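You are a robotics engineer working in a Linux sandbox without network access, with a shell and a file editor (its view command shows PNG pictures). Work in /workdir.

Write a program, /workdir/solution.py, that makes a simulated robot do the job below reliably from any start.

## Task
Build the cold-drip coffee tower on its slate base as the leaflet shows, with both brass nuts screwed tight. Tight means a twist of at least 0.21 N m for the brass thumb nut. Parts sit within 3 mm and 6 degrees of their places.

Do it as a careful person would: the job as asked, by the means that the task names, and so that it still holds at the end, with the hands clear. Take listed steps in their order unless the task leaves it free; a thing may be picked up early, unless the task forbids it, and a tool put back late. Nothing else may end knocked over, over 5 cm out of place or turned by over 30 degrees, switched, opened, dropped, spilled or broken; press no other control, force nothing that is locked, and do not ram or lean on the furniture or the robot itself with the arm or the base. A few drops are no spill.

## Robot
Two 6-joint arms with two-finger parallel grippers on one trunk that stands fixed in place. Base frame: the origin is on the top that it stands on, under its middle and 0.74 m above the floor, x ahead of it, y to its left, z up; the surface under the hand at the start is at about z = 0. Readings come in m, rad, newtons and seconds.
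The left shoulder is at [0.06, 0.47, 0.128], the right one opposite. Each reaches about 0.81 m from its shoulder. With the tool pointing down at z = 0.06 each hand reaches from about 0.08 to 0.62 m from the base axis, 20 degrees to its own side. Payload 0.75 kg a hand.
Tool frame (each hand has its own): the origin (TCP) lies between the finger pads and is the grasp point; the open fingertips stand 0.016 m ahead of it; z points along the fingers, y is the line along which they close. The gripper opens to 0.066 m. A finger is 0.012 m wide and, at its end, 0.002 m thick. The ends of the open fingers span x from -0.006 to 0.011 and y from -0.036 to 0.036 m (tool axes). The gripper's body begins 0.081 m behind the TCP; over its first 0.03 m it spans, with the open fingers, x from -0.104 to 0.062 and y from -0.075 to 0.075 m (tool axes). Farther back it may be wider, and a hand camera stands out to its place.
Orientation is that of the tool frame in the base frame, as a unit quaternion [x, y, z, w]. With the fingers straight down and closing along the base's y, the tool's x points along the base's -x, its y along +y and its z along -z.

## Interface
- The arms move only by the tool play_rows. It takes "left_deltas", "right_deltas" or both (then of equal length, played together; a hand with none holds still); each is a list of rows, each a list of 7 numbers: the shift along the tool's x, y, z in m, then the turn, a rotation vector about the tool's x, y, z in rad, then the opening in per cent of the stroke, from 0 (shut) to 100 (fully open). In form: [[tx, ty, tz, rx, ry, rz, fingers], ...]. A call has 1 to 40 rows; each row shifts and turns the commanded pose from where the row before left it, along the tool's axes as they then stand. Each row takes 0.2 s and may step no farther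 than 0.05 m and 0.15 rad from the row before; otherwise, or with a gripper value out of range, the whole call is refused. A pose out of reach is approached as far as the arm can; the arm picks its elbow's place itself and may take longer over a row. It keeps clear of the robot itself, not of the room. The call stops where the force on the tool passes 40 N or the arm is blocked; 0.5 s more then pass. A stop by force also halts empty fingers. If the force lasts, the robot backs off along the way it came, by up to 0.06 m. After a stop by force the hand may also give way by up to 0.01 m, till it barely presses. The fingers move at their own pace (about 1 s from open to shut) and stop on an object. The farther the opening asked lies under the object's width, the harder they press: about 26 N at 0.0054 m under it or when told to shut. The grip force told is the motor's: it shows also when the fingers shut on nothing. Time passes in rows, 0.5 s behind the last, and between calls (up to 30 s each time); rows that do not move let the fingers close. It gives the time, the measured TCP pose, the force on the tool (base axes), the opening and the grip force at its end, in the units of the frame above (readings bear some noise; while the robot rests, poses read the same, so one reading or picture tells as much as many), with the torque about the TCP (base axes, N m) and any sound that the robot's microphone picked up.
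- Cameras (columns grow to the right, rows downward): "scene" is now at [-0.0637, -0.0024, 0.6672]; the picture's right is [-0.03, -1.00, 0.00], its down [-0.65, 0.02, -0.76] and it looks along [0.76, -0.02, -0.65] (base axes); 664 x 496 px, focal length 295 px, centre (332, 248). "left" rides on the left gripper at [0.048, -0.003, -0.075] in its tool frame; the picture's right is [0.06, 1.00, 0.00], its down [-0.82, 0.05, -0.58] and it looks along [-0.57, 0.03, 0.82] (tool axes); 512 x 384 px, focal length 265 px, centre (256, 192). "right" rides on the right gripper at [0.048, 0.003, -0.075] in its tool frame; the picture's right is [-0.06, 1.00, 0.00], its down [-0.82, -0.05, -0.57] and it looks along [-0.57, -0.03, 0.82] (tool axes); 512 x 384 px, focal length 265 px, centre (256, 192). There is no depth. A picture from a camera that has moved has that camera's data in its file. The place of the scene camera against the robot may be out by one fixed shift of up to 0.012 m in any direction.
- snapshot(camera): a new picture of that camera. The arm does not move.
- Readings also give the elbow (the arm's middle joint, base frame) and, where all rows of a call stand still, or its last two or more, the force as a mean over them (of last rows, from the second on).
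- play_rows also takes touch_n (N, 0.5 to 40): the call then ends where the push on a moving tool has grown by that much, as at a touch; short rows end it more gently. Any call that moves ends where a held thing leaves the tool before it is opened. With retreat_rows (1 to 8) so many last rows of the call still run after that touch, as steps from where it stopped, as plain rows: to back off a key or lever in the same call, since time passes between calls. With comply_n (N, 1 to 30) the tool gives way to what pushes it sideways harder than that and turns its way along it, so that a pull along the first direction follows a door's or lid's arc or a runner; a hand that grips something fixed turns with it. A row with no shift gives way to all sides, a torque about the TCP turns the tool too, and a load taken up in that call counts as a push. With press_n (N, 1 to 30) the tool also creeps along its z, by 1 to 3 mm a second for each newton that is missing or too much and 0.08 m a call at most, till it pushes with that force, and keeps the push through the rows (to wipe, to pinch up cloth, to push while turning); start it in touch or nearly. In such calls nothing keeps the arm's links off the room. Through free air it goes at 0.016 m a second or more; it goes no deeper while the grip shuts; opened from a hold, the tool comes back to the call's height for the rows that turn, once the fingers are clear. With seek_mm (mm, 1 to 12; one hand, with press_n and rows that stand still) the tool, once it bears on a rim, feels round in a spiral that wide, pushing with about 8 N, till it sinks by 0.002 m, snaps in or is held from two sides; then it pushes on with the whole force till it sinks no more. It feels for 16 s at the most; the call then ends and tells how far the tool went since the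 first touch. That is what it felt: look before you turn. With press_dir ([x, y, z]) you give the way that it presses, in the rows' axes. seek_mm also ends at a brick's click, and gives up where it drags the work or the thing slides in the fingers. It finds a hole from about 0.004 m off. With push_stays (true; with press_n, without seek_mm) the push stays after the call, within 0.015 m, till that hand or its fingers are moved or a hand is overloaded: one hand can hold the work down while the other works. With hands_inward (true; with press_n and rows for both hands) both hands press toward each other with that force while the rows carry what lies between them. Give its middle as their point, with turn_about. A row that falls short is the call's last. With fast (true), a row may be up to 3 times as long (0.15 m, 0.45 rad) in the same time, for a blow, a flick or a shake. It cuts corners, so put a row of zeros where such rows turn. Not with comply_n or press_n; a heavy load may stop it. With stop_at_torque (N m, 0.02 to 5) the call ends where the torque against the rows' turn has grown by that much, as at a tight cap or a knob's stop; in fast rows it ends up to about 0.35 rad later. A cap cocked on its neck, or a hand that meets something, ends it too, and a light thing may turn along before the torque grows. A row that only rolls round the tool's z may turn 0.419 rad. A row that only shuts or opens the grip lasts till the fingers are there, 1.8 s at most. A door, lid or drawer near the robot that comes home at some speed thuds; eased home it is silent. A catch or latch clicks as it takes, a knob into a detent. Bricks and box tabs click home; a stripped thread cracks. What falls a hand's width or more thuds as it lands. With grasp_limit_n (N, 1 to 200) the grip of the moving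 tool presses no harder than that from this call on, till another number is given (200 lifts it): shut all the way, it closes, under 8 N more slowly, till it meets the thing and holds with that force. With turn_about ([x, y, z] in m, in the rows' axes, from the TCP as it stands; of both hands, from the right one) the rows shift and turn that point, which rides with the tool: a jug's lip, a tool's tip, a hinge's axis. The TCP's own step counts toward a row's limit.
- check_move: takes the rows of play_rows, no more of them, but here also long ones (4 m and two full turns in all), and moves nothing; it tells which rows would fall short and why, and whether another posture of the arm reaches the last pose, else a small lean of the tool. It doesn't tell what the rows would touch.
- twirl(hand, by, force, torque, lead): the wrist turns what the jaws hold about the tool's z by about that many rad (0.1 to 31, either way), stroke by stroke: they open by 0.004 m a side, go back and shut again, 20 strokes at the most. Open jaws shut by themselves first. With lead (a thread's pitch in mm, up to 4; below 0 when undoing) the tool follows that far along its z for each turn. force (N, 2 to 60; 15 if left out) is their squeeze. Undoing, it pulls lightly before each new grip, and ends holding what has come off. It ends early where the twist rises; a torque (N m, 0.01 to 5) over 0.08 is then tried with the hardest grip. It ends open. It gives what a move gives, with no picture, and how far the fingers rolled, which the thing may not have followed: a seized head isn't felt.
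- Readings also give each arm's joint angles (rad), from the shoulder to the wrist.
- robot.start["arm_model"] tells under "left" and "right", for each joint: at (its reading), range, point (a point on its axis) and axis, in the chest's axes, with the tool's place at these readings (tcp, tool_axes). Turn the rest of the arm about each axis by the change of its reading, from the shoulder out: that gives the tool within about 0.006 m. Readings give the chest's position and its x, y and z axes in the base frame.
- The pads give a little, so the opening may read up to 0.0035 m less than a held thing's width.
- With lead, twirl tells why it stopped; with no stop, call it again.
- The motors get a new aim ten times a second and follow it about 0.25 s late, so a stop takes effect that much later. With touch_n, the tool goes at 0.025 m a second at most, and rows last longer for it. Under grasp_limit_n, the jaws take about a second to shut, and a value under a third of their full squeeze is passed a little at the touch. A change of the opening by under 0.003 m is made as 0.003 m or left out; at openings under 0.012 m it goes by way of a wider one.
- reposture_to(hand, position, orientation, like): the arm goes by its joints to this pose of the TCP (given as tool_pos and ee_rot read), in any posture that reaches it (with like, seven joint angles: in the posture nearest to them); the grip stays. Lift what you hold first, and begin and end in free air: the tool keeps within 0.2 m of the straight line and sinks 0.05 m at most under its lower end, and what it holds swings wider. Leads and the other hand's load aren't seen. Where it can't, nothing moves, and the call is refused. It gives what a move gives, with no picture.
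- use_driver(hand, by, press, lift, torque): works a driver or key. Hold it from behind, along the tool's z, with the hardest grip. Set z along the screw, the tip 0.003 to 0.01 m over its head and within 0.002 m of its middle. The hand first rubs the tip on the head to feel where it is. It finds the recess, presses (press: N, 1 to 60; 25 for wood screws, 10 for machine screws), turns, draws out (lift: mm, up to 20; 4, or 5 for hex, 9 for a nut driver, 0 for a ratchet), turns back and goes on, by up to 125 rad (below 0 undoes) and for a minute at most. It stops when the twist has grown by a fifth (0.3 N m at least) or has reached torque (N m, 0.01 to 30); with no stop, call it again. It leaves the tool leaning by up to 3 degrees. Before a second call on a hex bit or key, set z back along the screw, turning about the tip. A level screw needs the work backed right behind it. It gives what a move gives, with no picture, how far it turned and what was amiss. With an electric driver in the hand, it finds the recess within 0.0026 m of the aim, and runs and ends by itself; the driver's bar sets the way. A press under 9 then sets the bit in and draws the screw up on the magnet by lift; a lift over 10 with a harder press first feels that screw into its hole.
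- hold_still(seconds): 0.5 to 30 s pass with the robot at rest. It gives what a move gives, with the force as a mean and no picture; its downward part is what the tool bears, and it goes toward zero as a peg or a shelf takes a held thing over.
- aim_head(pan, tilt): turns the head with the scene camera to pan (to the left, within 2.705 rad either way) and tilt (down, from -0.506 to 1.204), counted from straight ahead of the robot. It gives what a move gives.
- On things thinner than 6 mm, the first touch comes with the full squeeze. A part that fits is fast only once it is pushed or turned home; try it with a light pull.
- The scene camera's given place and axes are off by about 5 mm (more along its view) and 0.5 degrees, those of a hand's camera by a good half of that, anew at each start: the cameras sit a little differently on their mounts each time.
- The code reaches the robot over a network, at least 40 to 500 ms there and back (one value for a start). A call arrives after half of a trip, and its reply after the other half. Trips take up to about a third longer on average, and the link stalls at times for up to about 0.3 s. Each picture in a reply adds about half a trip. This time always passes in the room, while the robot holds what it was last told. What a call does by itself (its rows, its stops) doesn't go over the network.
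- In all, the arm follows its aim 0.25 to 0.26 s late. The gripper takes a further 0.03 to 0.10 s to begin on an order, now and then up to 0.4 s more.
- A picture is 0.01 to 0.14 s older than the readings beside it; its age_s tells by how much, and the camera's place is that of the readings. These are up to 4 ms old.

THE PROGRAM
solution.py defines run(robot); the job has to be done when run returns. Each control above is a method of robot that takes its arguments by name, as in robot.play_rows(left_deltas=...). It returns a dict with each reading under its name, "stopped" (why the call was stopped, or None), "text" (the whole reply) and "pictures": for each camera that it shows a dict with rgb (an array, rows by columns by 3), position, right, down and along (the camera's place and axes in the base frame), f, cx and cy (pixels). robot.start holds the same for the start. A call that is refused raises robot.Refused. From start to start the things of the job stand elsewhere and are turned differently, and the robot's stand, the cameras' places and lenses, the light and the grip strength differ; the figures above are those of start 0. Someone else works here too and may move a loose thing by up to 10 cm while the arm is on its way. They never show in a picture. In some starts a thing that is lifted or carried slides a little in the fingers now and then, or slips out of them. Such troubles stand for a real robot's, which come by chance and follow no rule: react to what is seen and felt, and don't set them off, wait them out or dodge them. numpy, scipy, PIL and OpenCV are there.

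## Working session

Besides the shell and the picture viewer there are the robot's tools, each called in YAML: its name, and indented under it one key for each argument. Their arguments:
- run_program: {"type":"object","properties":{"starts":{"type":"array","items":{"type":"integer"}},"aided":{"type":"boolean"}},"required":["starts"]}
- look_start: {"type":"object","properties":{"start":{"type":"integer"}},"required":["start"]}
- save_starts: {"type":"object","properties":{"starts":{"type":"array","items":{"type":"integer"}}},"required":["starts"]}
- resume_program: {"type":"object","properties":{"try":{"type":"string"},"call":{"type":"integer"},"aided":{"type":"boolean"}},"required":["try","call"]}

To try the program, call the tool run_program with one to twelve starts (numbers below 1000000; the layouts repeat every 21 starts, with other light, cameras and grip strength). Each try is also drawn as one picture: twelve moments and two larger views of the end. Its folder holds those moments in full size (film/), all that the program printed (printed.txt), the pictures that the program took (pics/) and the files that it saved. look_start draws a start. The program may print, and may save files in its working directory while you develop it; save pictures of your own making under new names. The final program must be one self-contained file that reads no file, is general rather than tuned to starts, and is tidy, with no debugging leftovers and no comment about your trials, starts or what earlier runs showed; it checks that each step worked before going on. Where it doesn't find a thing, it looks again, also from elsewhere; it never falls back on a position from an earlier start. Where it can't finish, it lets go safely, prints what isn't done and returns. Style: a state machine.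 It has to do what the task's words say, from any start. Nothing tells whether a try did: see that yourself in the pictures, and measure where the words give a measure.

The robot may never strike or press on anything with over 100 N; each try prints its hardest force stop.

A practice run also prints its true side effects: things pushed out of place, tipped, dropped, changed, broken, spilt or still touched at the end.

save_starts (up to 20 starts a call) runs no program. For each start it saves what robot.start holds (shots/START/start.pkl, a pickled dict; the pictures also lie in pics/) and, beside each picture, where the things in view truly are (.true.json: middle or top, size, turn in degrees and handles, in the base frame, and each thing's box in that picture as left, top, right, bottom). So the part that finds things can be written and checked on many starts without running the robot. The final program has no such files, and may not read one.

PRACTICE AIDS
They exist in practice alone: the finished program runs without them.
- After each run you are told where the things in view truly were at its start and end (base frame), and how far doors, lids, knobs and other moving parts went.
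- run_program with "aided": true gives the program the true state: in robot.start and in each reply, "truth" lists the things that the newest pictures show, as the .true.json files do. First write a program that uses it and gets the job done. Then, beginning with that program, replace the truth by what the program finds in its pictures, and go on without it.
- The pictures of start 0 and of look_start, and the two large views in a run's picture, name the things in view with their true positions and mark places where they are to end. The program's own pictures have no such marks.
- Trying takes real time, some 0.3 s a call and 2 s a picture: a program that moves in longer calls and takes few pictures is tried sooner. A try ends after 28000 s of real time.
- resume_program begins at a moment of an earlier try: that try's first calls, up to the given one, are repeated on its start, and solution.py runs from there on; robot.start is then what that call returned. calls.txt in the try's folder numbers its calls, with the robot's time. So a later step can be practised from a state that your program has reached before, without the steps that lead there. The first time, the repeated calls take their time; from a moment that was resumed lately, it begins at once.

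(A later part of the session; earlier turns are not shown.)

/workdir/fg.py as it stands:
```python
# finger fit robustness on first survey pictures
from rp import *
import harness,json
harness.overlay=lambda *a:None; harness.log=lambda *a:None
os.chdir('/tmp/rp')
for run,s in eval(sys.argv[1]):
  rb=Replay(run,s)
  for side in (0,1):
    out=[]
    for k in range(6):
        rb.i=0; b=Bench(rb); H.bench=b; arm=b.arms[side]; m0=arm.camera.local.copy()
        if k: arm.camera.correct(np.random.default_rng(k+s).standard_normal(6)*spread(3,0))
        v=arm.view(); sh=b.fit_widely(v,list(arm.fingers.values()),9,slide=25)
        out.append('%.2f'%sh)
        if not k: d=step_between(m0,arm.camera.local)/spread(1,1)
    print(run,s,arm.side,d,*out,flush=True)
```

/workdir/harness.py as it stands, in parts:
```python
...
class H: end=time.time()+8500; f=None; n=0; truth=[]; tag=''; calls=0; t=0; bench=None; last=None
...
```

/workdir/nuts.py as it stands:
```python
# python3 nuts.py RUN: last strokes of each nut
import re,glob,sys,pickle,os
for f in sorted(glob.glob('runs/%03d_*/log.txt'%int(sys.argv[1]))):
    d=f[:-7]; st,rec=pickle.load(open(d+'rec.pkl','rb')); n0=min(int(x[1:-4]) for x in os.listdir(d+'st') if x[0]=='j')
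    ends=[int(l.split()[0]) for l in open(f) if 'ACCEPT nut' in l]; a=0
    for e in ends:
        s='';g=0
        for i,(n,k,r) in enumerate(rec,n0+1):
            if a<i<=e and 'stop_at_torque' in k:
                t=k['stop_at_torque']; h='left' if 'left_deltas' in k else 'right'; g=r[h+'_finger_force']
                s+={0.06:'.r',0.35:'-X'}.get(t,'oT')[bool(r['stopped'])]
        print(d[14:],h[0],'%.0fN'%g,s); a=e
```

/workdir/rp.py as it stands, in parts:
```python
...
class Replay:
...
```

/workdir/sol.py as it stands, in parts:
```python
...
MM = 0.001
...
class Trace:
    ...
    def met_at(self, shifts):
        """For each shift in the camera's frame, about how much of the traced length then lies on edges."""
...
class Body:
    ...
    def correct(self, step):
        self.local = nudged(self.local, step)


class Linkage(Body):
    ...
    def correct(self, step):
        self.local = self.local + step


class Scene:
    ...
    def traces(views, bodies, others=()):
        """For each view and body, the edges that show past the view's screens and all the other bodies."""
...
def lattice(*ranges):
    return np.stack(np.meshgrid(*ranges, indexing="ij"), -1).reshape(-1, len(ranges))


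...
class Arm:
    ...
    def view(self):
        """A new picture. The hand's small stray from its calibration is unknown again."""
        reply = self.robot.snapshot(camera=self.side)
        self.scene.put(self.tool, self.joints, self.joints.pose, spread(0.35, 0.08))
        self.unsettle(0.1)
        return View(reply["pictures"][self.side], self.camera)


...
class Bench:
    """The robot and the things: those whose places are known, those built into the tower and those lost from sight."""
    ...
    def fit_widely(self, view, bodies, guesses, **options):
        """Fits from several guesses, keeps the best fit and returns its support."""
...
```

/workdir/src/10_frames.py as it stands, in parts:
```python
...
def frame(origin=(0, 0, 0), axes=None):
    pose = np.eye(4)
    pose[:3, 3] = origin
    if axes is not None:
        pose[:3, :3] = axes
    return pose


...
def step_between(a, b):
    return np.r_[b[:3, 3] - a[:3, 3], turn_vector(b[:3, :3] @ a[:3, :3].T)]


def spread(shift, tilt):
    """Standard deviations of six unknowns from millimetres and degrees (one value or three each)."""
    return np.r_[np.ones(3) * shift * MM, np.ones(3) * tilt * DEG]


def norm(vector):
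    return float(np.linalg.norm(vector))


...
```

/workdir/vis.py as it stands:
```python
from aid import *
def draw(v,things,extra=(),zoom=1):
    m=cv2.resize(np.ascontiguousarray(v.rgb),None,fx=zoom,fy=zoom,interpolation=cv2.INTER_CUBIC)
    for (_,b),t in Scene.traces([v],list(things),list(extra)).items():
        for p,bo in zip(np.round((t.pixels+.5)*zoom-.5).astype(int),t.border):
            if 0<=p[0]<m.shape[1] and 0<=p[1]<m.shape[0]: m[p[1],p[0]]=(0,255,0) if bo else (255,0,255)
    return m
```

resume_program:
  try: "036_start64"
  call: 610
  aided: true

```text
start 64: the program ran to its end; ended at 1924 s after 1 calls; force stops 0; side effects: none; picture: runs/048_start64/film.png
truly, at the start (base frame, m): slate tower base middle [0.509, -0.001, 0.013], turned -63.0 degrees; cherry post middle [0.541, -0.436, 0.026], turned 104.0 degrees; cherry post middle [0.529, -0.387, 0.026], turned 104.0 degrees; wide tower shelf middle [0.519, -0.317, 0.021], turned -166.0 degrees; narrow tower shelf middle [0.499, -0.24, 0.021], turned -166.0 degrees; amber glass carafe middle [0.413, 0.163, 0.04], turned -106.0 degrees; china funnel middle [0.66, -0.005, 0.015], turned 147.0 degrees; glass brewing beaker middle [0.437, 0.266, 0.032], turned 92.0 degrees; steel coffee sieve middle [0.527, 0.269, 0.029], turned 92.0 degrees; drip spreader middle [0.616, 0.174, 0.022], turned 92.0 degrees; brass dripper middle [0.524, 0.367, 0.031], turned 92.0 degrees; blue water globe middle [0.432, 0.39, 0.042], turned -73.0 degrees; cherry globe stopper middle [0.609, 0.37, 0.022], turned 92.0 degrees; brass thumb nut middle [0.613, 0.242, 0.017], turned 92.0 degrees; brass thumb nut middle [0.6, 0.292, 0.017], turned 55.0 degrees; coffee tower leaflet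 middle [0.217, -0.026, 0.133], turned 92.0 degrees
truly, at the end (base frame, m): slate tower base middle [0.461, -0.063, 0.013], turned 4.0 degrees; cherry post middle [0.526, -0.058, 0.119], turned 2.0 degrees; cherry post middle [0.396, -0.068, 0.119], turned 2.0 degrees; wide tower shelf middle [0.461, -0.063, 0.132], turned -176.0 degrees; narrow tower shelf middle [0.461, -0.062, 0.212], turned -176.0 degrees; amber glass carafe middle [0.46, -0.062, 0.052], turned -120.0 degrees; china funnel middle [0.46, -0.062, 0.083], turned 92.0 degrees; glass brewing beaker middle [0.461, -0.063, 0.128], turned -39.0 degrees; steel coffee sieve middle [0.461, -0.063, 0.141], turned 109.0 degrees; drip spreader middle [0.461, -0.062, 0.166], turned 95.0 degrees; brass dripper middle [0.524, 0.367, 0.031], turned 92.0 degrees; blue water globe middle [0.432, 0.39, 0.042], turned -73.0 degrees; cherry globe stopper middle [0.609, 0.37, 0.022], turned 92.0 degrees; brass thumb nut middle [0.613, 0.242, 0.017], turned 92.0 degrees; brass thumb nut middle [0.526, -0.058, 0.228], turned 53.0 degrees; coffee tower leaflet middle [0.217, -0.026, 0.133], turned 92.0 degrees
[('r base', [0.461, -0.063, 0.013], 0), ('carafe', [0.46, -0.062, 0.052], 0)] [-11.2, -5.2, -3.2] [0.13, -0.08, -0.17] None 0.0395
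```

resume_program:
  try: "036_start64"
  call: 625
  aided: true

```text
start 64: the program ran to its end; ended at 1982 s after 1 calls; force stops 0; side effects: cd nut1 is still touched; picture: runs/049_start64/film.png
truly, at the start (base frame, m): slate tower base middle [0.509, -0.001, 0.013], turned -63.0 degrees; cherry post middle [0.541, -0.436, 0.026], turned 104.0 degrees; cherry post middle [0.529, -0.387, 0.026], turned 104.0 degrees; wide tower shelf middle [0.519, -0.317, 0.021], turned -166.0 degrees; narrow tower shelf middle [0.499, -0.24, 0.021], turned -166.0 degrees; amber glass carafe middle [0.413, 0.163, 0.04], turned -106.0 degrees; china funnel middle [0.66, -0.005, 0.015], turned 147.0 degrees; glass brewing beaker middle [0.437, 0.266, 0.032], turned 92.0 degrees; steel coffee sieve middle [0.527, 0.269, 0.029], turned 92.0 degrees; drip spreader middle [0.616, 0.174, 0.022], turned 92.0 degrees; brass dripper middle [0.524, 0.367, 0.031], turned 92.0 degrees; blue water globe middle [0.432, 0.39, 0.042], turned -73.0 degrees; cherry globe stopper middle [0.609, 0.37, 0.022], turned 92.0 degrees; brass thumb nut middle [0.613, 0.242, 0.017], turned 92.0 degrees; brass thumb nut middle [0.6, 0.292, 0.017], turned 55.0 degrees; coffee tower leaflet middle [0.217, -0.026, 0.133], turned 92.0 degrees
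truly, at the end (base frame, m): slate tower base middle [0.461, -0.063, 0.013], turned 4.0 degrees; cherry post middle [0.526, -0.058, 0.119], turned 2.0 degrees; cherry post middle [0.396, -0.068, 0.119], turned 2.0 degrees; wide tower shelf middle [0.462, -0.063, 0.132], turned -176.0 degrees; narrow tower shelf middle [0.462, -0.062, 0.212], turned -176.0 degrees; amber glass carafe middle [0.46, -0.062, 0.052], turned -120.0 degrees; china funnel middle [0.46, -0.062, 0.083], turned 92.0 degrees; glass brewing beaker middle [0.462, -0.063, 0.128], turned -39.0 degrees; steel coffee sieve middle [0.462, -0.063, 0.141], turned 109.0 degrees; drip spreader middle [0.461, -0.062, 0.166], turned 95.0 degrees; brass dripper middle [0.524, 0.367, 0.031], turned 92.0 degrees; blue water globe middle [0.432, 0.39, 0.042], turned -73.0 degrees; cherry globe stopper middle [0.609, 0.37, 0.022], turned 92.0 degrees; brass thumb nut middle [0.613, 0.242, 0.017], turned 92.0 degrees; brass thumb nut middle [0.527, -0.058, 0.227], turned 126.0 degrees; coffee tower leaflet middle [0.217, -0.026, 0.133], turned 92.0 degrees
[('r base', [0.461, -0.063, 0.013], 0), ('carafe', [0.46, -0.062, 0.052], 0)] [-2.5, -4.0, 0.8] [0.01, 0.07, 0.13] None 0.0265
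```

resume_program:
  try: "036_start64"
  call: 634
  aided: true

```text
start 64: the program ran to its end; ended at 2010 s after 1 calls; force stops 0; side effects: cd nut1 is still touched; picture: runs/050_start64/film.png
truly, at the start (base frame, m): slate tower base middle [0.509, -0.001, 0.013], turned -63.0 degrees; cherry post middle [0.541, -0.436, 0.026], turned 104.0 degrees; cherry post middle [0.529, -0.387, 0.026], turned 104.0 degrees; wide tower shelf middle [0.519, -0.317, 0.021], turned -166.0 degrees; narrow tower shelf middle [0.499, -0.24, 0.021], turned -166.0 degrees; amber glass carafe middle [0.413, 0.163, 0.04], turned -106.0 degrees; china funnel middle [0.66, -0.005, 0.015], turned 147.0 degrees; glass brewing beaker middle [0.437, 0.266, 0.032], turned 92.0 degrees; steel coffee sieve middle [0.527, 0.269, 0.029], turned 92.0 degrees; drip spreader middle [0.616, 0.174, 0.022], turned 92.0 degrees; brass dripper middle [0.524, 0.367, 0.031], turned 92.0 degrees; blue water globe middle [0.432, 0.39, 0.042], turned -73.0 degrees; cherry globe stopper middle [0.609, 0.37, 0.022], turned 92.0 degrees; brass thumb nut middle [0.613, 0.242, 0.017], turned 92.0 degrees; brass thumb nut middle [0.6, 0.292, 0.017], turned 55.0 degrees; coffee tower leaflet middle [0.217, -0.026, 0.133], turned 92.0 degrees
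truly, at the end (base frame, m): slate tower base middle [0.461, -0.063, 0.013], turned 4.0 degrees; cherry post middle [0.526, -0.058, 0.119], turned 2.0 degrees; cherry post middle [0.396, -0.068, 0.119], turned 2.0 degrees; wide tower shelf middle [0.461, -0.063, 0.132], turned -176.0 degrees; narrow tower shelf middle [0.461, -0.062, 0.212], turned -176.0 degrees; amber glass carafe middle [0.46, -0.064, 0.056], turned -124.0 degrees; china funnel middle [0.46, -0.059, 0.086], turned 95.0 degrees; glass brewing beaker middle [0.462, -0.062, 0.128], turned -40.0 degrees; steel coffee sieve middle [0.461, -0.062, 0.141], turned 109.0 degrees; drip spreader middle [0.461, -0.062, 0.166], turned 94.0 degrees; brass dripper middle [0.524, 0.367, 0.031], turned 92.0 degrees; blue water globe middle [0.432, 0.39, 0.042], turned -73.0 degrees; cherry globe stopper middle [0.609, 0.37, 0.022], turned 92.0 degrees; brass thumb nut middle [0.613, 0.242, 0.017], turned 92.0 degrees; brass thumb nut middle [0.526, -0.058, 0.227], turned 31.0 degrees; coffee tower leaflet middle [0.217, -0.026, 0.133], turned 92.0 degrees
[('r base', [0.461, -0.063, 0.013], 0), ('carafe', [0.46, -0.064, 0.056], 9)] [-11.7, -5.0, -0.2] [-0.07, -0.14, -0.18] None 0.0268
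```

resume_program:
  try: "036_start64"
  call: 630
  aided: true

```text
start 64: the program ran to its end; ended at 2001 s after 1 calls; force stops 0; side effects: cd nut1 is still touched; picture: runs/051_start64/film.png
truly, at the start (base frame, m): slate tower base middle [0.509, -0.001, 0.013], turned -63.0 degrees; cherry post middle [0.541, -0.436, 0.026], turned 104.0 degrees; cherry post middle [0.529, -0.387, 0.026], turned 104.0 degrees; wide tower shelf middle [0.519, -0.317, 0.021], turned -166.0 degrees; narrow tower shelf middle [0.499, -0.24, 0.021], turned -166.0 degrees; amber glass carafe middle [0.413, 0.163, 0.04], turned -106.0 degrees; china funnel middle [0.66, -0.005, 0.015], turned 147.0 degrees; glass brewing beaker middle [0.437, 0.266, 0.032], turned 92.0 degrees; steel coffee sieve middle [0.527, 0.269, 0.029], turned 92.0 degrees; drip spreader middle [0.616, 0.174, 0.022], turned 92.0 degrees; brass dripper middle [0.524, 0.367, 0.031], turned 92.0 degrees; blue water globe middle [0.432, 0.39, 0.042], turned -73.0 degrees; cherry globe stopper middle [0.609, 0.37, 0.022], turned 92.0 degrees; brass thumb nut middle [0.613, 0.242, 0.017], turned 92.0 degrees; brass thumb nut middle [0.6, 0.292, 0.017], turned 55.0 degrees; coffee tower leaflet middle [0.217, -0.026, 0.133], turned 92.0 degrees
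truly, at the end (base frame, m): slate tower base middle [0.461, -0.063, 0.013], turned 4.0 degrees; cherry post middle [0.526, -0.058, 0.119], turned 2.0 degrees; cherry post middle [0.396, -0.068, 0.119], turned 2.0 degrees; wide tower shelf middle [0.462, -0.063, 0.132], turned -176.0 degrees; narrow tower shelf middle [0.461, -0.062, 0.212], turned -176.0 degrees; amber glass carafe middle [0.46, -0.062, 0.052], turned -120.0 degrees; china funnel middle [0.46, -0.062, 0.083], turned 92.0 degrees; glass brewing beaker middle [0.462, -0.063, 0.128], turned -39.0 degrees; steel coffee sieve middle [0.461, -0.063, 0.141], turned 109.0 degrees; drip spreader middle [0.461, -0.062, 0.166], turned 95.0 degrees; brass dripper middle [0.524, 0.367, 0.031], turned 92.0 degrees; blue water globe middle [0.432, 0.39, 0.042], turned -73.0 degrees; cherry globe stopper middle [0.609, 0.37, 0.022], turned 92.0 degrees; brass thumb nut middle [0.613, 0.242, 0.017], turned 92.0 degrees; brass thumb nut middle [0.526, -0.059, 0.227], turned 31.0 degrees; coffee tower leaflet middle [0.217, -0.026, 0.133], turned 92.0 degrees
[('r base', [0.461, -0.063, 0.013], 0), ('carafe', [0.46, -0.062, 0.052], 0)] [-1.1, -2.4, 1.7] [-0.01, 0.09, 0.21] None 0.0268
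```

resume_program:
  try: "036_start64"
  call: 633
  aided: true

```text
start 64: the program ran to its end; ended at 2008 s after 1 calls; force stops 0; side effects: none; picture: runs/052_start64/film.png
truly, at the start (base frame, m): slate tower base middle [0.509, -0.001, 0.013], turned -63.0 degrees; cherry post middle [0.541, -0.436, 0.026], turned 104.0 degrees; cherry post middle [0.529, -0.387, 0.026], turned 104.0 degrees; wide tower shelf middle [0.519, -0.317, 0.021], turned -166.0 degrees; narrow tower shelf middle [0.499, -0.24, 0.021], turned -166.0 degrees; amber glass carafe middle [0.413, 0.163, 0.04], turned -106.0 degrees; china funnel middle [0.66, -0.005, 0.015], turned 147.0 degrees; glass brewing beaker middle [0.437, 0.266, 0.032], turned 92.0 degrees; steel coffee sieve middle [0.527, 0.269, 0.029], turned 92.0 degrees; drip spreader middle [0.616, 0.174, 0.022], turned 92.0 degrees; brass dripper middle [0.524, 0.367, 0.031], turned 92.0 degrees; blue water globe middle [0.432, 0.39, 0.042], turned -73.0 degrees; cherry globe stopper middle [0.609, 0.37, 0.022], turned 92.0 degrees; brass thumb nut middle [0.613, 0.242, 0.017], turned 92.0 degrees; brass thumb nut middle [0.6, 0.292, 0.017], turned 55.0 degrees; coffee tower leaflet middle [0.217, -0.026, 0.133], turned 92.0 degrees
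truly, at the end (base frame, m): slate tower base middle [0.461, -0.063, 0.013], turned 4.0 degrees; cherry post middle [0.526, -0.058, 0.119], turned 2.0 degrees; cherry post middle [0.396, -0.068, 0.119], turned 2.0 degrees; wide tower shelf middle [0.461, -0.063, 0.132], turned -176.0 degrees; narrow tower shelf middle [0.461, -0.062, 0.212], turned -176.0 degrees; amber glass carafe middle [0.46, -0.062, 0.052], turned -120.0 degrees; china funnel middle [0.46, -0.062, 0.083], turned 92.0 degrees; glass brewing beaker middle [0.461, -0.063, 0.128], turned -39.0 degrees; steel coffee sieve middle [0.461, -0.063, 0.141], turned 109.0 degrees; drip spreader middle [0.461, -0.062, 0.166], turned 95.0 degrees; brass dripper middle [0.524, 0.367, 0.031], turned 92.0 degrees; blue water globe middle [0.432, 0.39, 0.042], turned -73.0 degrees; cherry globe stopper middle [0.609, 0.37, 0.022], turned 92.0 degrees; brass thumb nut middle [0.613, 0.242, 0.017], turned 92.0 degrees; brass thumb nut middle [0.526, -0.058, 0.227], turned 31.0 degrees; coffee tower leaflet middle [0.217, -0.026, 0.133], turned 92.0 degrees
[('r base', [0.461, -0.063, 0.013], 0), ('carafe', [0.46, -0.062, 0.052], 0)] [-11.1, -5.1, -3.0] [0.09, -0.09, -0.18] None 0.0398
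```

```bash
cd /workdir
cat rp.py harness.py full.py; cat fg.py | head -3; python3 nuts.py 037;  python3 nuts.py 035; python3 nuts.py 034
```

```text
# replay robot: feeds recorded replies to changed code
import os,sys; sys.path.insert(0,'/workdir'); os.makedirs('/tmp/rp',exist_ok=True)
from harness import *
from vis import draw
import glob
def record(run,s):
    d='/workdir/runs/%03d_start%d/'%(run,s); st,rec=pickle.load(open(d+'rec.pkl','rb')); P=iter(sorted(glob.glob(d+'pics/*.png'),key=lambda f:int(os.path.basename(f).split('_')[0]))[3:])
    for _,_,r in rec:
        for c,p in r['pictures'].items():
            f=next(P); assert c in f
            if p['rgb'] is None: p['rgb']=f
    return st,rec
def at_view(run,s,n):
    "bench, arm, view as they were when picture n was taken"
    rb=Replay(run,s); b=load(rb,'/workdir/runs/%03d_start%d/st/v%d.pkl'%(run,s,n)); _,k,r=rb.rec[H.calls-1]; arm=[a for a in b.arms if a.side==k['camera']][0]; rb.i=H.calls
    return b,arm,View(decode(r)['pictures'][arm.side],arm.camera)
def decode(r): return {**r,'pictures':{c:{**p,'rgb':cv2.imread(p['rgb'])[...,::-1] if isinstance(p['rgb'],str) else cv2.imdecode(p['rgb'],1)} for c,p in r['pictures'].items()}}
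class Replay:
    class Refused(Exception): pass
    def __init__(s,run,start,at=0): s.start,s.rec=record(run,start); s.i=at
    def snapshot(s,camera):
        while s.rec[s.i][0]!='snapshot' or s.rec[s.i][1]['camera']!=camera: s.i+=1
        s.i+=1; return decode(s.rec[s.i-1][2])
    def play_rows(s,**k):
        j=s.i
        while j<len(s.rec) and s.rec[j][0]!='snapshot': j+=1
        j-=1
        while s.rec[j][0]=='snapshot': j-=1
        return s.rec[j][2]
    aim_head=hold_still=play_rows
def surveyed(run,s):
    SEEN.clear(); H.calls=H.n=0; cwd=os.getcwd(); os.chdir('/tmp/rp')
    b=Bench(Spy(Replay(run,s))); H.bench=b; watch(); v=b.survey(); os.chdir(cwd); return b,v
# development harness: logs calls, fits and truth
import sys,os,time,traceback,gzip
import sol
from aid import *
np.set_printoptions(precision=1,suppress=True,linewidth=200)
class H: end=time.time()+8500; f=None; n=0; truth=[]; tag=''; calls=0; t=0; bench=None; last=None
def log(*a):
    if H.f is None: H.f=open('log.txt','w')
    print('%4d'%H.calls,*a,file=H.f,flush=True)
class Spy:
    def __init__(s,rb): s.rb=rb; s.start=rb.start; s.Refused=rb.Refused; s.rec=[]; H.truth=rb.start.get('truth') or []
    def __getattr__(s,name):
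        def call(**k):
            if time.time()>H.end: raise Abort
            r=getattr(s.rb,name)(**k); H.calls+=1; H.t=r.get('time_s',H.t)
            if r.get('truth') and r.get('pictures'): H.truth=r['truth']; watch()
            if r.get('pictures'): H.n+=1
            s.rec.append((name,k,{**r,'pictures':{c:{**p,'rgb':None} for c,p in (r.get('pictures') or {}).items()}}))
            ex=[l for l in r['text'].split('\n') if not l.startswith(('left_','right_','time','chest','head','left joints','right joints','truth','taken','stops so'))]
            if ex and name!='snapshot': log('  !',name,ex)
            return r
        return call
    def save(s): pickle.dump((s.start,s.rec),open('rec.pkl','wb'))
def things(): 
    t=H.truth; return t['things'] if isinstance(t,dict) else t
SEEN=[]
def watch():
    used=[]
    for t in sorted([t for t in things() if kind_name(t['name']) and 'centre' in t],key=lambda t:min([norm(np.subtract(t['centre'],o['centre'])) for o in SEEN if o['name']==t['name']],default=9)):
        same=[o for o in SEEN if o['name']==t['name']]; c=[o for o in same if not any(o is u for u in used)]
        o=min(c,key=lambda o:norm(np.subtract(t['centre'],o['centre'])),default=None); d=norm(np.subtract(t['centre'],o['centre'])) if o else 9
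        if d>.015 and len(same)<1+(kind_name(t['name']) in('nut','post')): o=dict(t); o['c0']=t['centre'],t.get('tilt'); SEEN.append(o); d=0
        if o is None: continue
        used.append(o); o.update(t)
        held=H.bench and any(a.load and a.load.kind.name==kind_name(t['name']) for a in H.bench.arms)
        if norm(np.subtract(t['centre'],o['c0'][0]))>.004 or abs(t.get('tilt',0)-(o['c0'][1] or 0))>6:
            if not held: log('  TRUTH MOVED',t['name'],o['c0'],'->',t['centre'],t.get('tilt'))
            o['c0']=t['centre'],t.get('tilt')
def gauge():
    b=H.bench; T=[]
    for n in ('frame board','glassware board'):
        T+=[(np.array(o['centre'][:2]),t.pose[:2,3]) for o in SEEN if kind_name(o['name'])==n for t in b.things if t.kind.name==n]
    if len(T)<2: return np.eye(4)
    a=heading(T[1][0]-T[0][0])-heading(T[1][1]-T[0][1]); R=rot_z(a); return frame(np.r_[(T[0][0]+T[1][0])/2,0]-R@np.r_[(T[0][1]+T[1][1])/2,0],R)
def truth_of(b):
    c=[t for t in SEEN if kind_name(t['name'])==b.kind.name]
    return min(c,key=lambda t:norm(t['centre']-b.centre)) if c else None
def say(b):
    t=truth_of(b); tilt=angle_between(b.pose[:3,2],UP)/DEG
    return '%s tilt %.1f'%(b.kind.name,tilt)+(' err %s ttilt %s'%((carry(gauge(),b.centre)-t['centre'])*1e3,t['tilt']) if t else ' at %s'%(b.centre*1e3))
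def overlay(view,traces):
    if not hasattr(view,'m'): view.m=np.ascontiguousarray((255*(view.rgb/255.)**.7).astype(np.uint8)); view.n=H.n; cv2.putText(view.m,'%d %s'%(H.n,H.tag),(3,14),0,0.5,(255,255,0),1)
    for t in traces:
        for p,b in zip(np.round(t.pixels).astype(int),t.border):
            if 0<=p[0]<view.m.shape[1] and 0<=p[1]<view.m.shape[0]: view.m[p[1],p[0]]=(0,255,0) if b else (255,0,255)
    os.makedirs('o',exist_ok=True); cv2.imwrite('o/%03d.jpg'%view.n,view.m[...,::-1],[1,95,cv2.IMWRITE_JPEG_SAMPLING_FACTOR,0x111111])
def wrap_(cls,name,after=None,before=None):
    f=getattr(cls,name)
    def g(s,*a,**k):
        if before: before(s,*a,**k)
        r=f(s,*a,**k)
        if after: after(s,r,*a,**k)
        return r
    setattr(cls,name,g)
def after_fit(s,r,view,bodies,**k):
    arm=next((a for a in s.arms if a.load),s.arms[0])
    overlay(view,r.values()); main=[b for b in bodies if hasattr(b,'kind') and (len(bodies)<3 or b.kind.name=='base') and r[b].length>20]
    ln=sum(t.length for t in r.values())
    log('fit',H.n,'sup %.2f len %d'%(sum(t.length*t.support for t in r.values())/(ln+1e-9),ln),*['| %.2f %s'%(r[b].support,say(b)) for b in main], *(['grasp'+' SIDE'*(view.camera is not arm.camera),step_between(frame(PAD),arm.grasp.local)/spread(1,1)] if bodies==[arm.load] else []))
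wrap_(Bench,'fit',after_fit)
wrap_(Arm,'grip',lambda s,r,o,**k:log('grip %.1f -> %.1f force %.1f'%(o*1e3,s.width*1e3,s.reply[s.side+'_finger_force'])))
def an(s,r,pose,tip,free=True): log('   nudge' if free else '   LOWER','miss',s.miss(pose,tip)/spread(1,1),'z %.1f'%(carry(s.pose,tip)[2]*1e3),'F',np.array(s.reply[s.side+'_force']),'lead',(s.aim-s.angles)*1e3)
wrap_(Arm,'nudge',an)
wrap_(Arm,'shove',lambda s,r,*a:log('   shove tip',carry(s.pose,TIP)*1e3,'F',np.array(s.reply[s.side+'_force']),'lead',(s.aim-s.angles)[:3]*1e3))
def guarded(f):
    def run(robot):
        spy=Spy(robot)
        try: f(spy)
        except Abort: print('aborted')
        except Exception: log(traceback.format_exc()); print(traceback.format_exc()[-300:])
        finally: spy.save()
    return run
# ---- state pickles for resume_program
def _ids(robot):
    d={'robot':robot,'GRIPPER':GRIPPER,**{'F%d'%k:v for k,v in FINGERS.items()}}
    for n,k in KINDS.items(): d['K'+n]=k; d['S'+n]=k.solid
    return d
def dump(o,name):
    ids={id(v):k for k,v in _ids(o.robot).items()}
    class P(pickle.Pickler):
        def persistent_id(s,o): return ids.get(id(o))
    os.makedirs('st',exist_ok=True); P(gzip.open('st/%s.pkl'%name,'wb',1)).dump((o,H.calls,H.n,SEEN))
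def load(robot,path):
    ids=_ids(robot)
    class U(pickle.Unpickler):
        def persistent_load(s,k): return ids[k]
    o,H.calls,H.n,SEEN[:]=U(gzip.open(path,'rb')).load(); H.bench=getattr(o,'shop',o)
    return o
Visit.__getstate__=lambda s:{k:v for k,v in s.__dict__.items() if k!='stages'}
Planner.__getstate__=lambda s:{**s.__dict__,'known_takings':{}}
Place.__getstate__=lambda s:{**s.__dict__,'puttings':{}}
class Abort(Exception): pass
def hooks(limit=8,until=99):
    H.setbacks=0
    def pr(m):
        log('PRINT',m)
        if 'in place.' not in m: print('%d'%H.calls,m[:100]); H.setbacks+=1
        if H.setbacks>limit: raise Abort
    sol.print=pr
    wrap_(Arm,'view',lambda s,r:dump(H.bench,'v%d'%H.n))
    for st in State:
        if st.name not in('END','DECIDE','ACCEPT'):
            def bf(j,n=st.name):
                k=len(j.shop.built); H.tag='%s %s'%(n,STEPS[k].kind.name if k<14 else ''); log('=====',H.tag,'pic',H.n,'t %d cpu %d'%(H.t,time.process_time())); dump(j,'j%d'%H.calls)
                if k>=until: raise Abort
                if n=='TAKE': log('WAY',say(j.way.part),j.way.taking.arm.side,'%.1f'%j.way.cost,desc(j.way.taking),type(j.way.place).__name__)
                if n=='HAUL': log('LEG',j.leg[0].arm.side,j.leg[1][0][:2]*1e3,j.leg[1][-1][:2]*1e3,'base',j.shop.base.pose[:2,3]*1e3,round(j.shop.base.yaw/DEG))
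            wrap_(Job,st.name.lower(),before=bf)
    wrap_(Job,'accept',before=lambda j:log('ACCEPT',say(j.way.part),'miss',(j.way.part.centre-j.seat.centre)*1e3,'true miss',rel(j.way.part,STEPS[len(j.shop.built)])))
    wrap_(Workshop,'put',before=lambda s,p,v:log('PUTTING',desc(v)))
    wrap_(Bench,'post_lookout',lambda s,r,a,p:log('LOOKOUT',r and (unit(r.camera.pose[:3,3]-p)@a.pose[:3,1]).round(2),r and unit(r.camera.pose[:3,3]-p)[2].round(2)))
    wrap_(Search,'parts',lambda s,r,k,t:[log('found %.2f'%m,say(x),len(s.views)) for m,x in r])
    wrap_(Search,'examine',lambda s,r,k,c,y,t:len(s.views)<3 and log('examined %.2f'%r[0],say(r[1])))
    wrap_(Search,'near',lambda s,r,p:log('near %.2f'%r[0],say(r[1])))
    wrap_(Search,'sweep',lambda s,r,k:log('sweep',k.name,'%.2f'%r[0]))
    A=[]
    wrap_(Search,'judged',lambda s,r,t:len(s.views)==1 and A.append('%s %.2f'%(t.kind.name,r[0])))
    f=Bench.audit
    def audit(s,v,p):
        A.clear()
        try: f(s,v,p)
        finally: log('audit',H.n,*A)
    Bench.audit=audit
    f2=Workshop.rock
    def rock(arm,pose,foot): f2(arm,pose,foot); log('   ROCK','miss',arm.miss(pose,foot)/spread(1,1),'z %.1f'%(carry(arm.pose,foot)[2]*1e3),'F',np.array(arm.reply[arm.side+'_force']))
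    Workshop.rock=staticmethod(rock)
    wrap_(Bench,'lose',before=lambda s,t:log('LOSE',say(t)))
    wrap_(Arm,'trace',lambda s,r,p,**k:k and log('   stroke',len(p),r,'Tz %.2f w %.1f'%(s.reply[s.side+'_wrist_torque'][2],s.width*1e3),'F',np.array(s.reply[s.side+'_force']),'z %.1f'%(s.pose[2,3]*1e3)))
def rel(p,step):
    t,b=truth_of(p),truth_of(H.bench.base)
    if not t or not b: return None
    y=b['yaw']*DEG; y+=np.pi*(np.cos(y-H.bench.base.yaw)<0)
    return (t['centre']-carry(frame(np.r_[b['centre'][:2],0],rot_z(y))@step.home,p.solid.centre))*1e3
def resumed(robot,*runs):
    "the Job pickled at the moment that this try was resumed from"
    import glob
    key=lambda r:np.r_[r['left_tool_pos'],r['right_tool_pos']]; c=[]
    for run in runs:
        for d in glob.glob('/workdir/runs/%03d_*'%run):
            st,rec=pickle.load(open(d+'/rec.pkl','rb')); ns=sorted(int(f[1:-4]) for f in os.listdir(d+'/st') if f[0]=='j')
            c+=[(norm(key([r for r in [st]+[x[2] for x in rec[:n-ns[0]]] if 'left_tool_pos' in r][-1])-key(robot.start)),d+'/st/j%d.pkl'%n) for n in ns[1:]]
    d,p=min(c); j=load(robot,p); log('RESUMED',p,d); dump(j,'j%d'%H.calls)
    return j
import sys; sys.path.insert(0,'/workdir')
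from harness import *
@guarded
def run(robot):
    hooks(12); j=Job(robot); H.bench=j.shop; watch(); j.run()
# finger fit robustness on first survey pictures
from rp import *
import harness,json
52/ l 33N .........................rT-oT-rooT-rooT-
52/ r 32N ...............roooroT-orooT-roT-T-
66/ l 24N ..............................rooT-rooT-rooorooT-
66/ r 24N ................rooorooT-rooT-rT-oT-
30/ r 33N .........................roT-orT-oorT-oo
30/ r 33N ...............roT-T-roT-orT-oTX
32/ l 29N ......................rooorooT-rooT-rooorT-oT-
32/ l 28N ................rooorT-TXorT-oT-
34/ l 32N ...........................rT-oorooT-roT-T-
34/ l 32N ..................roT-T-rT-T-T-rooo
36/ l 33N .....................roooroT-orT-T-o
36/ l 33N ...............roT-T-rT-T-T-rT-oT-
37/ l 25N ..........................rooorooorT-oT-rooT-
37/ r 25N .................rT-T-oroT-T-rooT-
38/ r 25N ..............................roooroT-oroooroT-orooo
38/ r 25N ................rooorroT-T-roT-orooT-
40/ r 33N .........................roT-orT-T-T-rT-T-o
40/ r 33N ...............rooTXrT-oTXrT-oT-
42/ r 26N ...................roT-T-roT-T-roT-T-
42/ r 26N ...............rooorooT-rrT-oorT-oorooorooorT-T-T-
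49/ r 33N ......................rTXooroT-orT-oT-
49/ r 33N ...............rTXT-TXroT-T-roT-T-
54/ l 33N ...............roT-T-rT-T-T-rT-T-T-
54/ l 33N .......................roT-TXrT-TXTXrTXTXT-
23/ r 33N ................roTXT-rT-T-oroT-TX
23/ r 33N ...............roT-orTXTXorTXT-T-
25/ l 33N ..............................roT-T-roTXorT-T-o
25/ r 33N ...............rT-T-T-rT-oTXrTXoT-
27/ l 33N ..................roT-T-rT-TXT-rT-oT-
27/ r 33N ...................rT-oT-rT-T-TXrT-T-TX
28/ r 23N ......................roooroT-T-rooT-
28/ r 23N ...............roT-orrooorooorooT-rT-ooroT-T-
29/ r 24N ................................rooT-rT-T-oroT-T-
29/ r 24N ...............roT-orT-oT-roT-o
43/ l 25N ..................rooT-rT-oorT-oT-
43/ r 25N ...............roT-T-rooT-roT-o
45/ l 26N ...........................rooT-roooroooroT-orooo
45/ r 25N ................roooroT-orT-T-o
56/ r 28N .....................roT-T-rooorT-T-TX
56/ r 30N ...............rT-T-T-roT-T-rT-T-T-
60/ r 33N ......................rT-oorT-oT-rooT-
60/ r 33N ...............roT-oroT-TXrT-TXT-
```

```bash
cd /workdir && grep -E "stroke|ACCEPT nut" runs/037_start66/log.txt | awk '{printf "%s %s %s %s w%s | ", $1,$3,$4,$6,$8; if(NR%6==0) print ""}'; echo
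```

```text
510 13 True 0.14 w26.7 | 517 12 True 0.12 w26.7 | 523 13 True 0.13 w26.7 | 528 13 True 0.20 w26.5 | 534 13 True 0.13 w26.7 | 539 13 True 0.14 w26.9 | 
543 13 True 0.12 w26.5 | 548 13 True 0.15 w26.7 | 554 13 True 0.08 w26.5 | 558 13 True 0.15 w26.5 | 562 13 True 0.13 w26.7 | 567 13 True 0.15 w26.7 | 
572 13 True 0.16 w26.7 | 577 12 True 0.19 w26.5 | 582 13 True 0.18 w26.5 | 586 13 True 0.15 w26.5 | 591 13 True 0.16 w26.5 | 596 12 True 0.16 w26.5 | 
600 13 True 0.17 w26.5 | 605 13 True 0.05 w26.5 | 610 13 True 0.14 w26.5 | 616 13 True 0.15 w26.9 | 622 13 True 0.18 w26.2 | 627 13 True 0.19 w26.5 | 
633 13 True 0.16 w26.5 | 638 13 True 0.12 w26.2 | 643 13 True 0.17 w26.5 | 648 13 True 0.17 w26.0 | 653 13 True 0.15 w26.5 | 658 13 True 0.17 w26.0 | 
663 13 False -0.06 w25.0 | 668 16 True 0.17 w25.0 | 674 16 True 0.12 w25.4 | 678 16 False 0.00 w26.5 | 679 8 True 0.18 w26.0 | 684 12 False 0.11 w24.4 | 
690 16 True 0.22 w26.0 | 696 16 True 0.35 w26.2 | 701 17 False 0.00 w26.7 | 702 4 True 0.39 w26.7 | 709 13 False -0.14 w26.5 | 719 16 True 0.18 w24.8 | 
727 16 True 0.35 w26.2 | 732 16 True 0.37 w26.2 | 741 12 False -0.03 w23.9 | 747 16 True 0.35 w26.2 | 757 16 True 0.43 w26.5 | 766 16 False 0.11 w26.9 | 
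767 13 True 0.36 w26.5 | 770 nut tilt err w0.1 | 811 22 True 0.15 w26.9 | 817 22 True 0.15 w26.7 | 822 23 True 0.13 w27.1 | 826 22 True 0.13 w26.7 | 
834 22 True 0.13 w26.9 | 838 23 True 0.15 w26.9 | 843 23 True 0.13 w26.9 | 848 23 True 0.18 w26.9 | 854 23 True 0.15 w26.5 | 858 22 True 0.11 w26.7 | 
862 22 True 0.20 w27.1 | 866 23 True 0.17 w26.7 | 873 22 True 0.15 w27.1 | 878 23 True 0.17 w26.9 | 883 23 True 0.14 w26.5 | 888 23 True 0.15 w26.5 | 
893 23 False -0.23 w26.7 | 898 16 True 0.33 w26.9 | 904 16 True 0.27 w25.8 | 909 16 True 0.15 w25.0 | 919 23 False -0.39 w26.9 | 925 16 True 0.29 w26.7 | 
930 16 True 0.36 w26.9 | 934 16 False -0.01 w26.7 | 935 14 True 0.34 w26.7 | 941 23 False -0.32 w26.9 | 947 16 True 0.34 w26.7 | 953 16 True 0.17 w25.4 | 
959 16 False -0.20 w26.5 | 960 13 True 0.17 w25.4 | 968 23 False -0.26 w26.9 | 975 16 False -0.24 w26.7 | 976 9 True 0.31 w26.7 | 982 17 True 0.18 w25.4 | 
987 17 False -0.31 w26.7 | 988 16 True 0.18 w25.4 | 992 nut tilt err w0.6 | 
```

```bash
cd /workdir && export OMP_NUM_THREADS=1 && cat > fg.py <<'E'
# finger fit robustness on first survey pictures
from rp import *
import harness,json
harness.overlay=lambda *a:None; harness.log=lambda *a:None
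os.chdir('/tmp/rp')
def seat(b,arm,view):
    fingers=list(arm.fingers.values()); span=np.arange(-14,15)*MM; shifts=lattice(span,span,span)
    met=sum(t.met_at(shifts) for t in b.scene.traces([view],fingers).values())
    arm.camera.local=arm.camera.local@frame(-shifts[met.argmax()])
    return b.fit_widely(view,fingers,5)
for run,s in eval(sys.argv[1]):
  rb=Replay(run,s)
  for side in (0,1):
    out=[]; t0=time.time()
    for k in range(6):
        rb.i=0; b=Bench(rb); H.bench=b; arm=b.arms[side]; m0=arm.camera.local.copy()
        if k: arm.camera.correct(np.random.default_rng(k+s).standard_normal(6)*spread(3,0))
        v=arm.view(); sh=seat(b,arm,v)
        if not k: d=step_between(m0,arm.camera.local)/spread(1,1); m1=arm.camera.local.copy()
        out.append('%.2f/%.1f'%(sh,1e3*norm(step_between(m1,arm.camera.local)[:3])))
    print(run,s,arm.side[0],d,*out,'%.1fs'%((time.time()-t0)/6),flush=True)
E
python3 fg.py "[(37,57),(37,52),(37,64),(37,66),(35,30),(35,32),(35,34),(35,36),(35,37),(35,38),(35,40),(35,42),(35,49),(35,54),(34,23),(34,25),(34,27),(34,28)]"
```

```text
37 57 l [-8.   2.1  5.8 -0.1 -0.  -0. ] 0.92/0.0 0.92/0.0 0.92/0.0 0.92/0.0 0.92/0.0 0.92/0.0 0.2s
37 57 r [ 1.1 -2.1 -5.   0.2  0.  -0.1] 0.91/0.0 0.91/0.0 0.91/0.0 0.91/0.0 0.91/0.0 0.91/0.0 0.2s
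37 52 l [ 2.5 -0.4 -1.8 -0.1 -0.1 -0. ] 0.92/0.0 0.92/0.0 0.92/0.0 0.92/0.0 0.92/0.0 0.92/0.0 0.2s
37 52 r [-6.1 -0.   5.8  0.   0.1  0.1] 0.93/0.0 0.93/0.0 0.93/0.0 0.93/0.0 0.93/0.0 0.93/0.0 0.2s
37 64 l [-0.3  1.3 -1.6 -0.1  0.1  0.2] 0.93/0.0 0.93/0.0 0.93/0.0 0.93/0.0 0.93/0.0 0.93/0.0 0.2s
37 64 r [-3.  -4.2  0.9  0.2 -0.1 -0.1] 0.92/0.0 0.92/0.0 0.92/0.0 0.92/0.0 0.92/0.0 0.92/0.0 0.2s
37 66 l [-5.1 -3.   1.  -0.  -0.  -0.1] 0.93/0.0 0.93/0.0 0.93/0.0 0.93/0.0 0.93/0.0 0.93/0.0 0.2s
37 66 r [-2.9 -3.2 -2.2  0.1  0.   0.1] 0.92/0.0 0.92/0.0 0.92/0.0 0.92/0.0 0.92/0.0 0.92/0.0 0.2s
35 30 l [ 2.  -0.5 -4.8  0.  -0.1 -0.2] 0.89/0.0 0.89/0.0 0.89/0.1 0.89/0.1 0.89/0.0 0.89/0.0 0.2s
35 30 r [-2.6  0.3 -2.7  0.   0.1 -0. ] 0.90/0.0 0.90/0.0 0.90/0.0 0.90/0.0 0.90/0.0 0.90/0.0 0.2s
35 32 l [ 1.6  1.7 -0.7 -0.2 -0.1  0. ] 0.91/0.0 0.91/0.0 0.91/0.0 0.91/0.0 0.91/0.0 0.91/0.0 0.2s
35 32 r [-0.9 -0.2 -6.8 -0.1 -0.   0.2] 0.93/0.0 0.93/0.0 0.93/0.0 0.93/0.0 0.93/0.0 0.93/0.0 0.2s
35 34 l [-1.9  1.8  0.2 -0.1 -0.1 -0. ] 0.93/0.0 0.93/0.0 0.93/0.0 0.93/0.0 0.93/0.0 0.93/0.0 0.2s
35 34 r [-3.5 -2.9  0.2  0.2  0.1 -0.2] 0.92/0.0 0.92/0.0 0.92/0.0 0.92/0.0 0.92/0.0 0.92/0.0 0.2s
35 36 l [-3.3  0.8  3.   0.   0.   0. ] 0.94/0.0 0.94/0.0 0.94/0.0 0.94/0.0 0.94/0.0 0.94/0.0 0.2s
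35 36 r [-1.8 -0.2 -1.9  0.2 -0.1 -0.1] 0.92/0.0 0.92/0.0 0.92/0.0 0.92/0.0 0.92/0.0 0.92/0.0 0.2s
35 37 l [-0.4  3.5  0.3 -0.1 -0.1 -0. ] 0.91/0.0 0.91/0.0 0.91/0.0 0.91/0.0 0.91/0.0 0.91/0.0 0.2s
35 37 r [-4.3  0.1  0.2  0.2  0.1 -0.2] 0.91/0.0 0.91/0.0 0.91/0.0 0.91/0.0 0.91/0.0 0.91/0.0 0.2s
35 38 l [ 0.1  1.1  0.7 -0.1 -0.2 -0.1] 0.93/0.0 0.93/0.0 0.93/0.0 0.93/0.0 0.93/0.0 0.93/0.0 0.2s
35 38 r [-1.2 -1.9  2.1  0.1 -0.2  0.2] 0.93/0.0 0.93/0.0 0.93/0.0 0.93/0.0 0.92/0.0 0.92/0.0 0.2s
35 40 l [-1.1  1.7  6.  -0.   0.1 -0.1] 0.92/0.0 0.92/0.0 0.92/0.0 0.92/0.0 0.92/0.0 0.92/0.0 0.2s
35 40 r [ 2.9 -0.7 -2.9 -0.  -0.   0.3] 0.91/0.0 0.91/0.0 0.91/0.0 0.91/0.0 0.91/0.0 0.91/0.0 0.2s
35 42 l [ 2.5 -3.  -2.2 -0.1 -0.  -0.2] 0.91/0.0 0.91/0.0 0.91/0.0 0.91/0.0 0.91/0.0 0.91/0.0 0.2s
35 42 r [-3.5  1.1  1.8  0.   0.1  0.1] 0.91/0.0 0.91/0.0 0.91/0.0 0.91/0.0 0.91/0.0 0.91/0.0 0.2s
35 49 l [ 1.4  2.1 -4.2 -0.3 -0.  -0. ] 0.90/0.0 0.90/0.0 0.90/0.0 0.90/0.0 0.90/0.0 0.90/0.0 0.2s
35 49 r [-5.3 -1.7  2.1  0.2 -0.  -0.1] 0.93/0.0 0.93/0.0 0.93/0.0 0.93/0.0 0.93/0.0 0.93/0.0 0.2s
35 54 l [ 2.4  1.  -2.7  0.2 -0.2 -0.3] 0.90/0.0 0.90/0.0 0.90/0.0 0.90/0.0 0.90/0.0 0.90/0.0 0.2s
35 54 r [-0.6 -1.9 -1.3  0.  -0.1  0.2] 0.92/0.0 0.92/0.0 0.92/0.0 0.92/0.0 0.92/0.0 0.92/0.0 0.2s
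34 23 l [ 2.2 -0.  -1.6  0.   0.  -0.1] 0.93/0.0 0.94/0.0 0.93/0.0 0.94/0.0 0.94/0.0 0.94/0.0 0.2s
34 23 r [-4.5  2.8  6.1  0.4  0.   0.4] 0.82/0.0 0.83/9.5 0.82/0.0 0.82/0.0 0.82/0.0 0.93/12.1 0.2s
34 25 l [ 0.5  1.8 -1.1 -0.2  0.1  0.2] 0.89/0.0 0.89/0.0 0.89/0.0 0.89/0.0 0.89/0.0 0.89/0.0 0.2s
34 25 r [-2.7 -0.4 -3.6  0.  -0.  -0. ] 0.93/0.0 0.93/0.0 0.93/0.0 0.93/0.0 0.93/0.0 0.93/0.0 0.2s
34 27 l [ 1.2  0.6 -1.8 -0.  -0.  -0. ] 0.93/0.0 0.93/0.0 0.93/0.0 0.93/0.0 0.93/0.0 0.93/0.0 0.2s
34 27 r [-1.8  2.  -0.5 -0.   0.   0.2] 0.84/0.0 0.84/0.0 0.84/0.0 0.84/0.0 0.84/0.0 0.84/0.0 0.2s
34 28 l [ 1.8  2.1 -0.9 -0.1 -0.1 -0.1] 0.91/0.0 0.91/0.0 0.91/0.0 0.91/0.0 0.91/0.0 0.91/0.0 0.2s
34 28 r [-2.8  1.   1.9 -0.1  0.  -0.1] 0.93/0.0 0.93/0.0 0.93/0.0 0.93/0.0 0.93/0.0 0.93/0.0 0.2s
```

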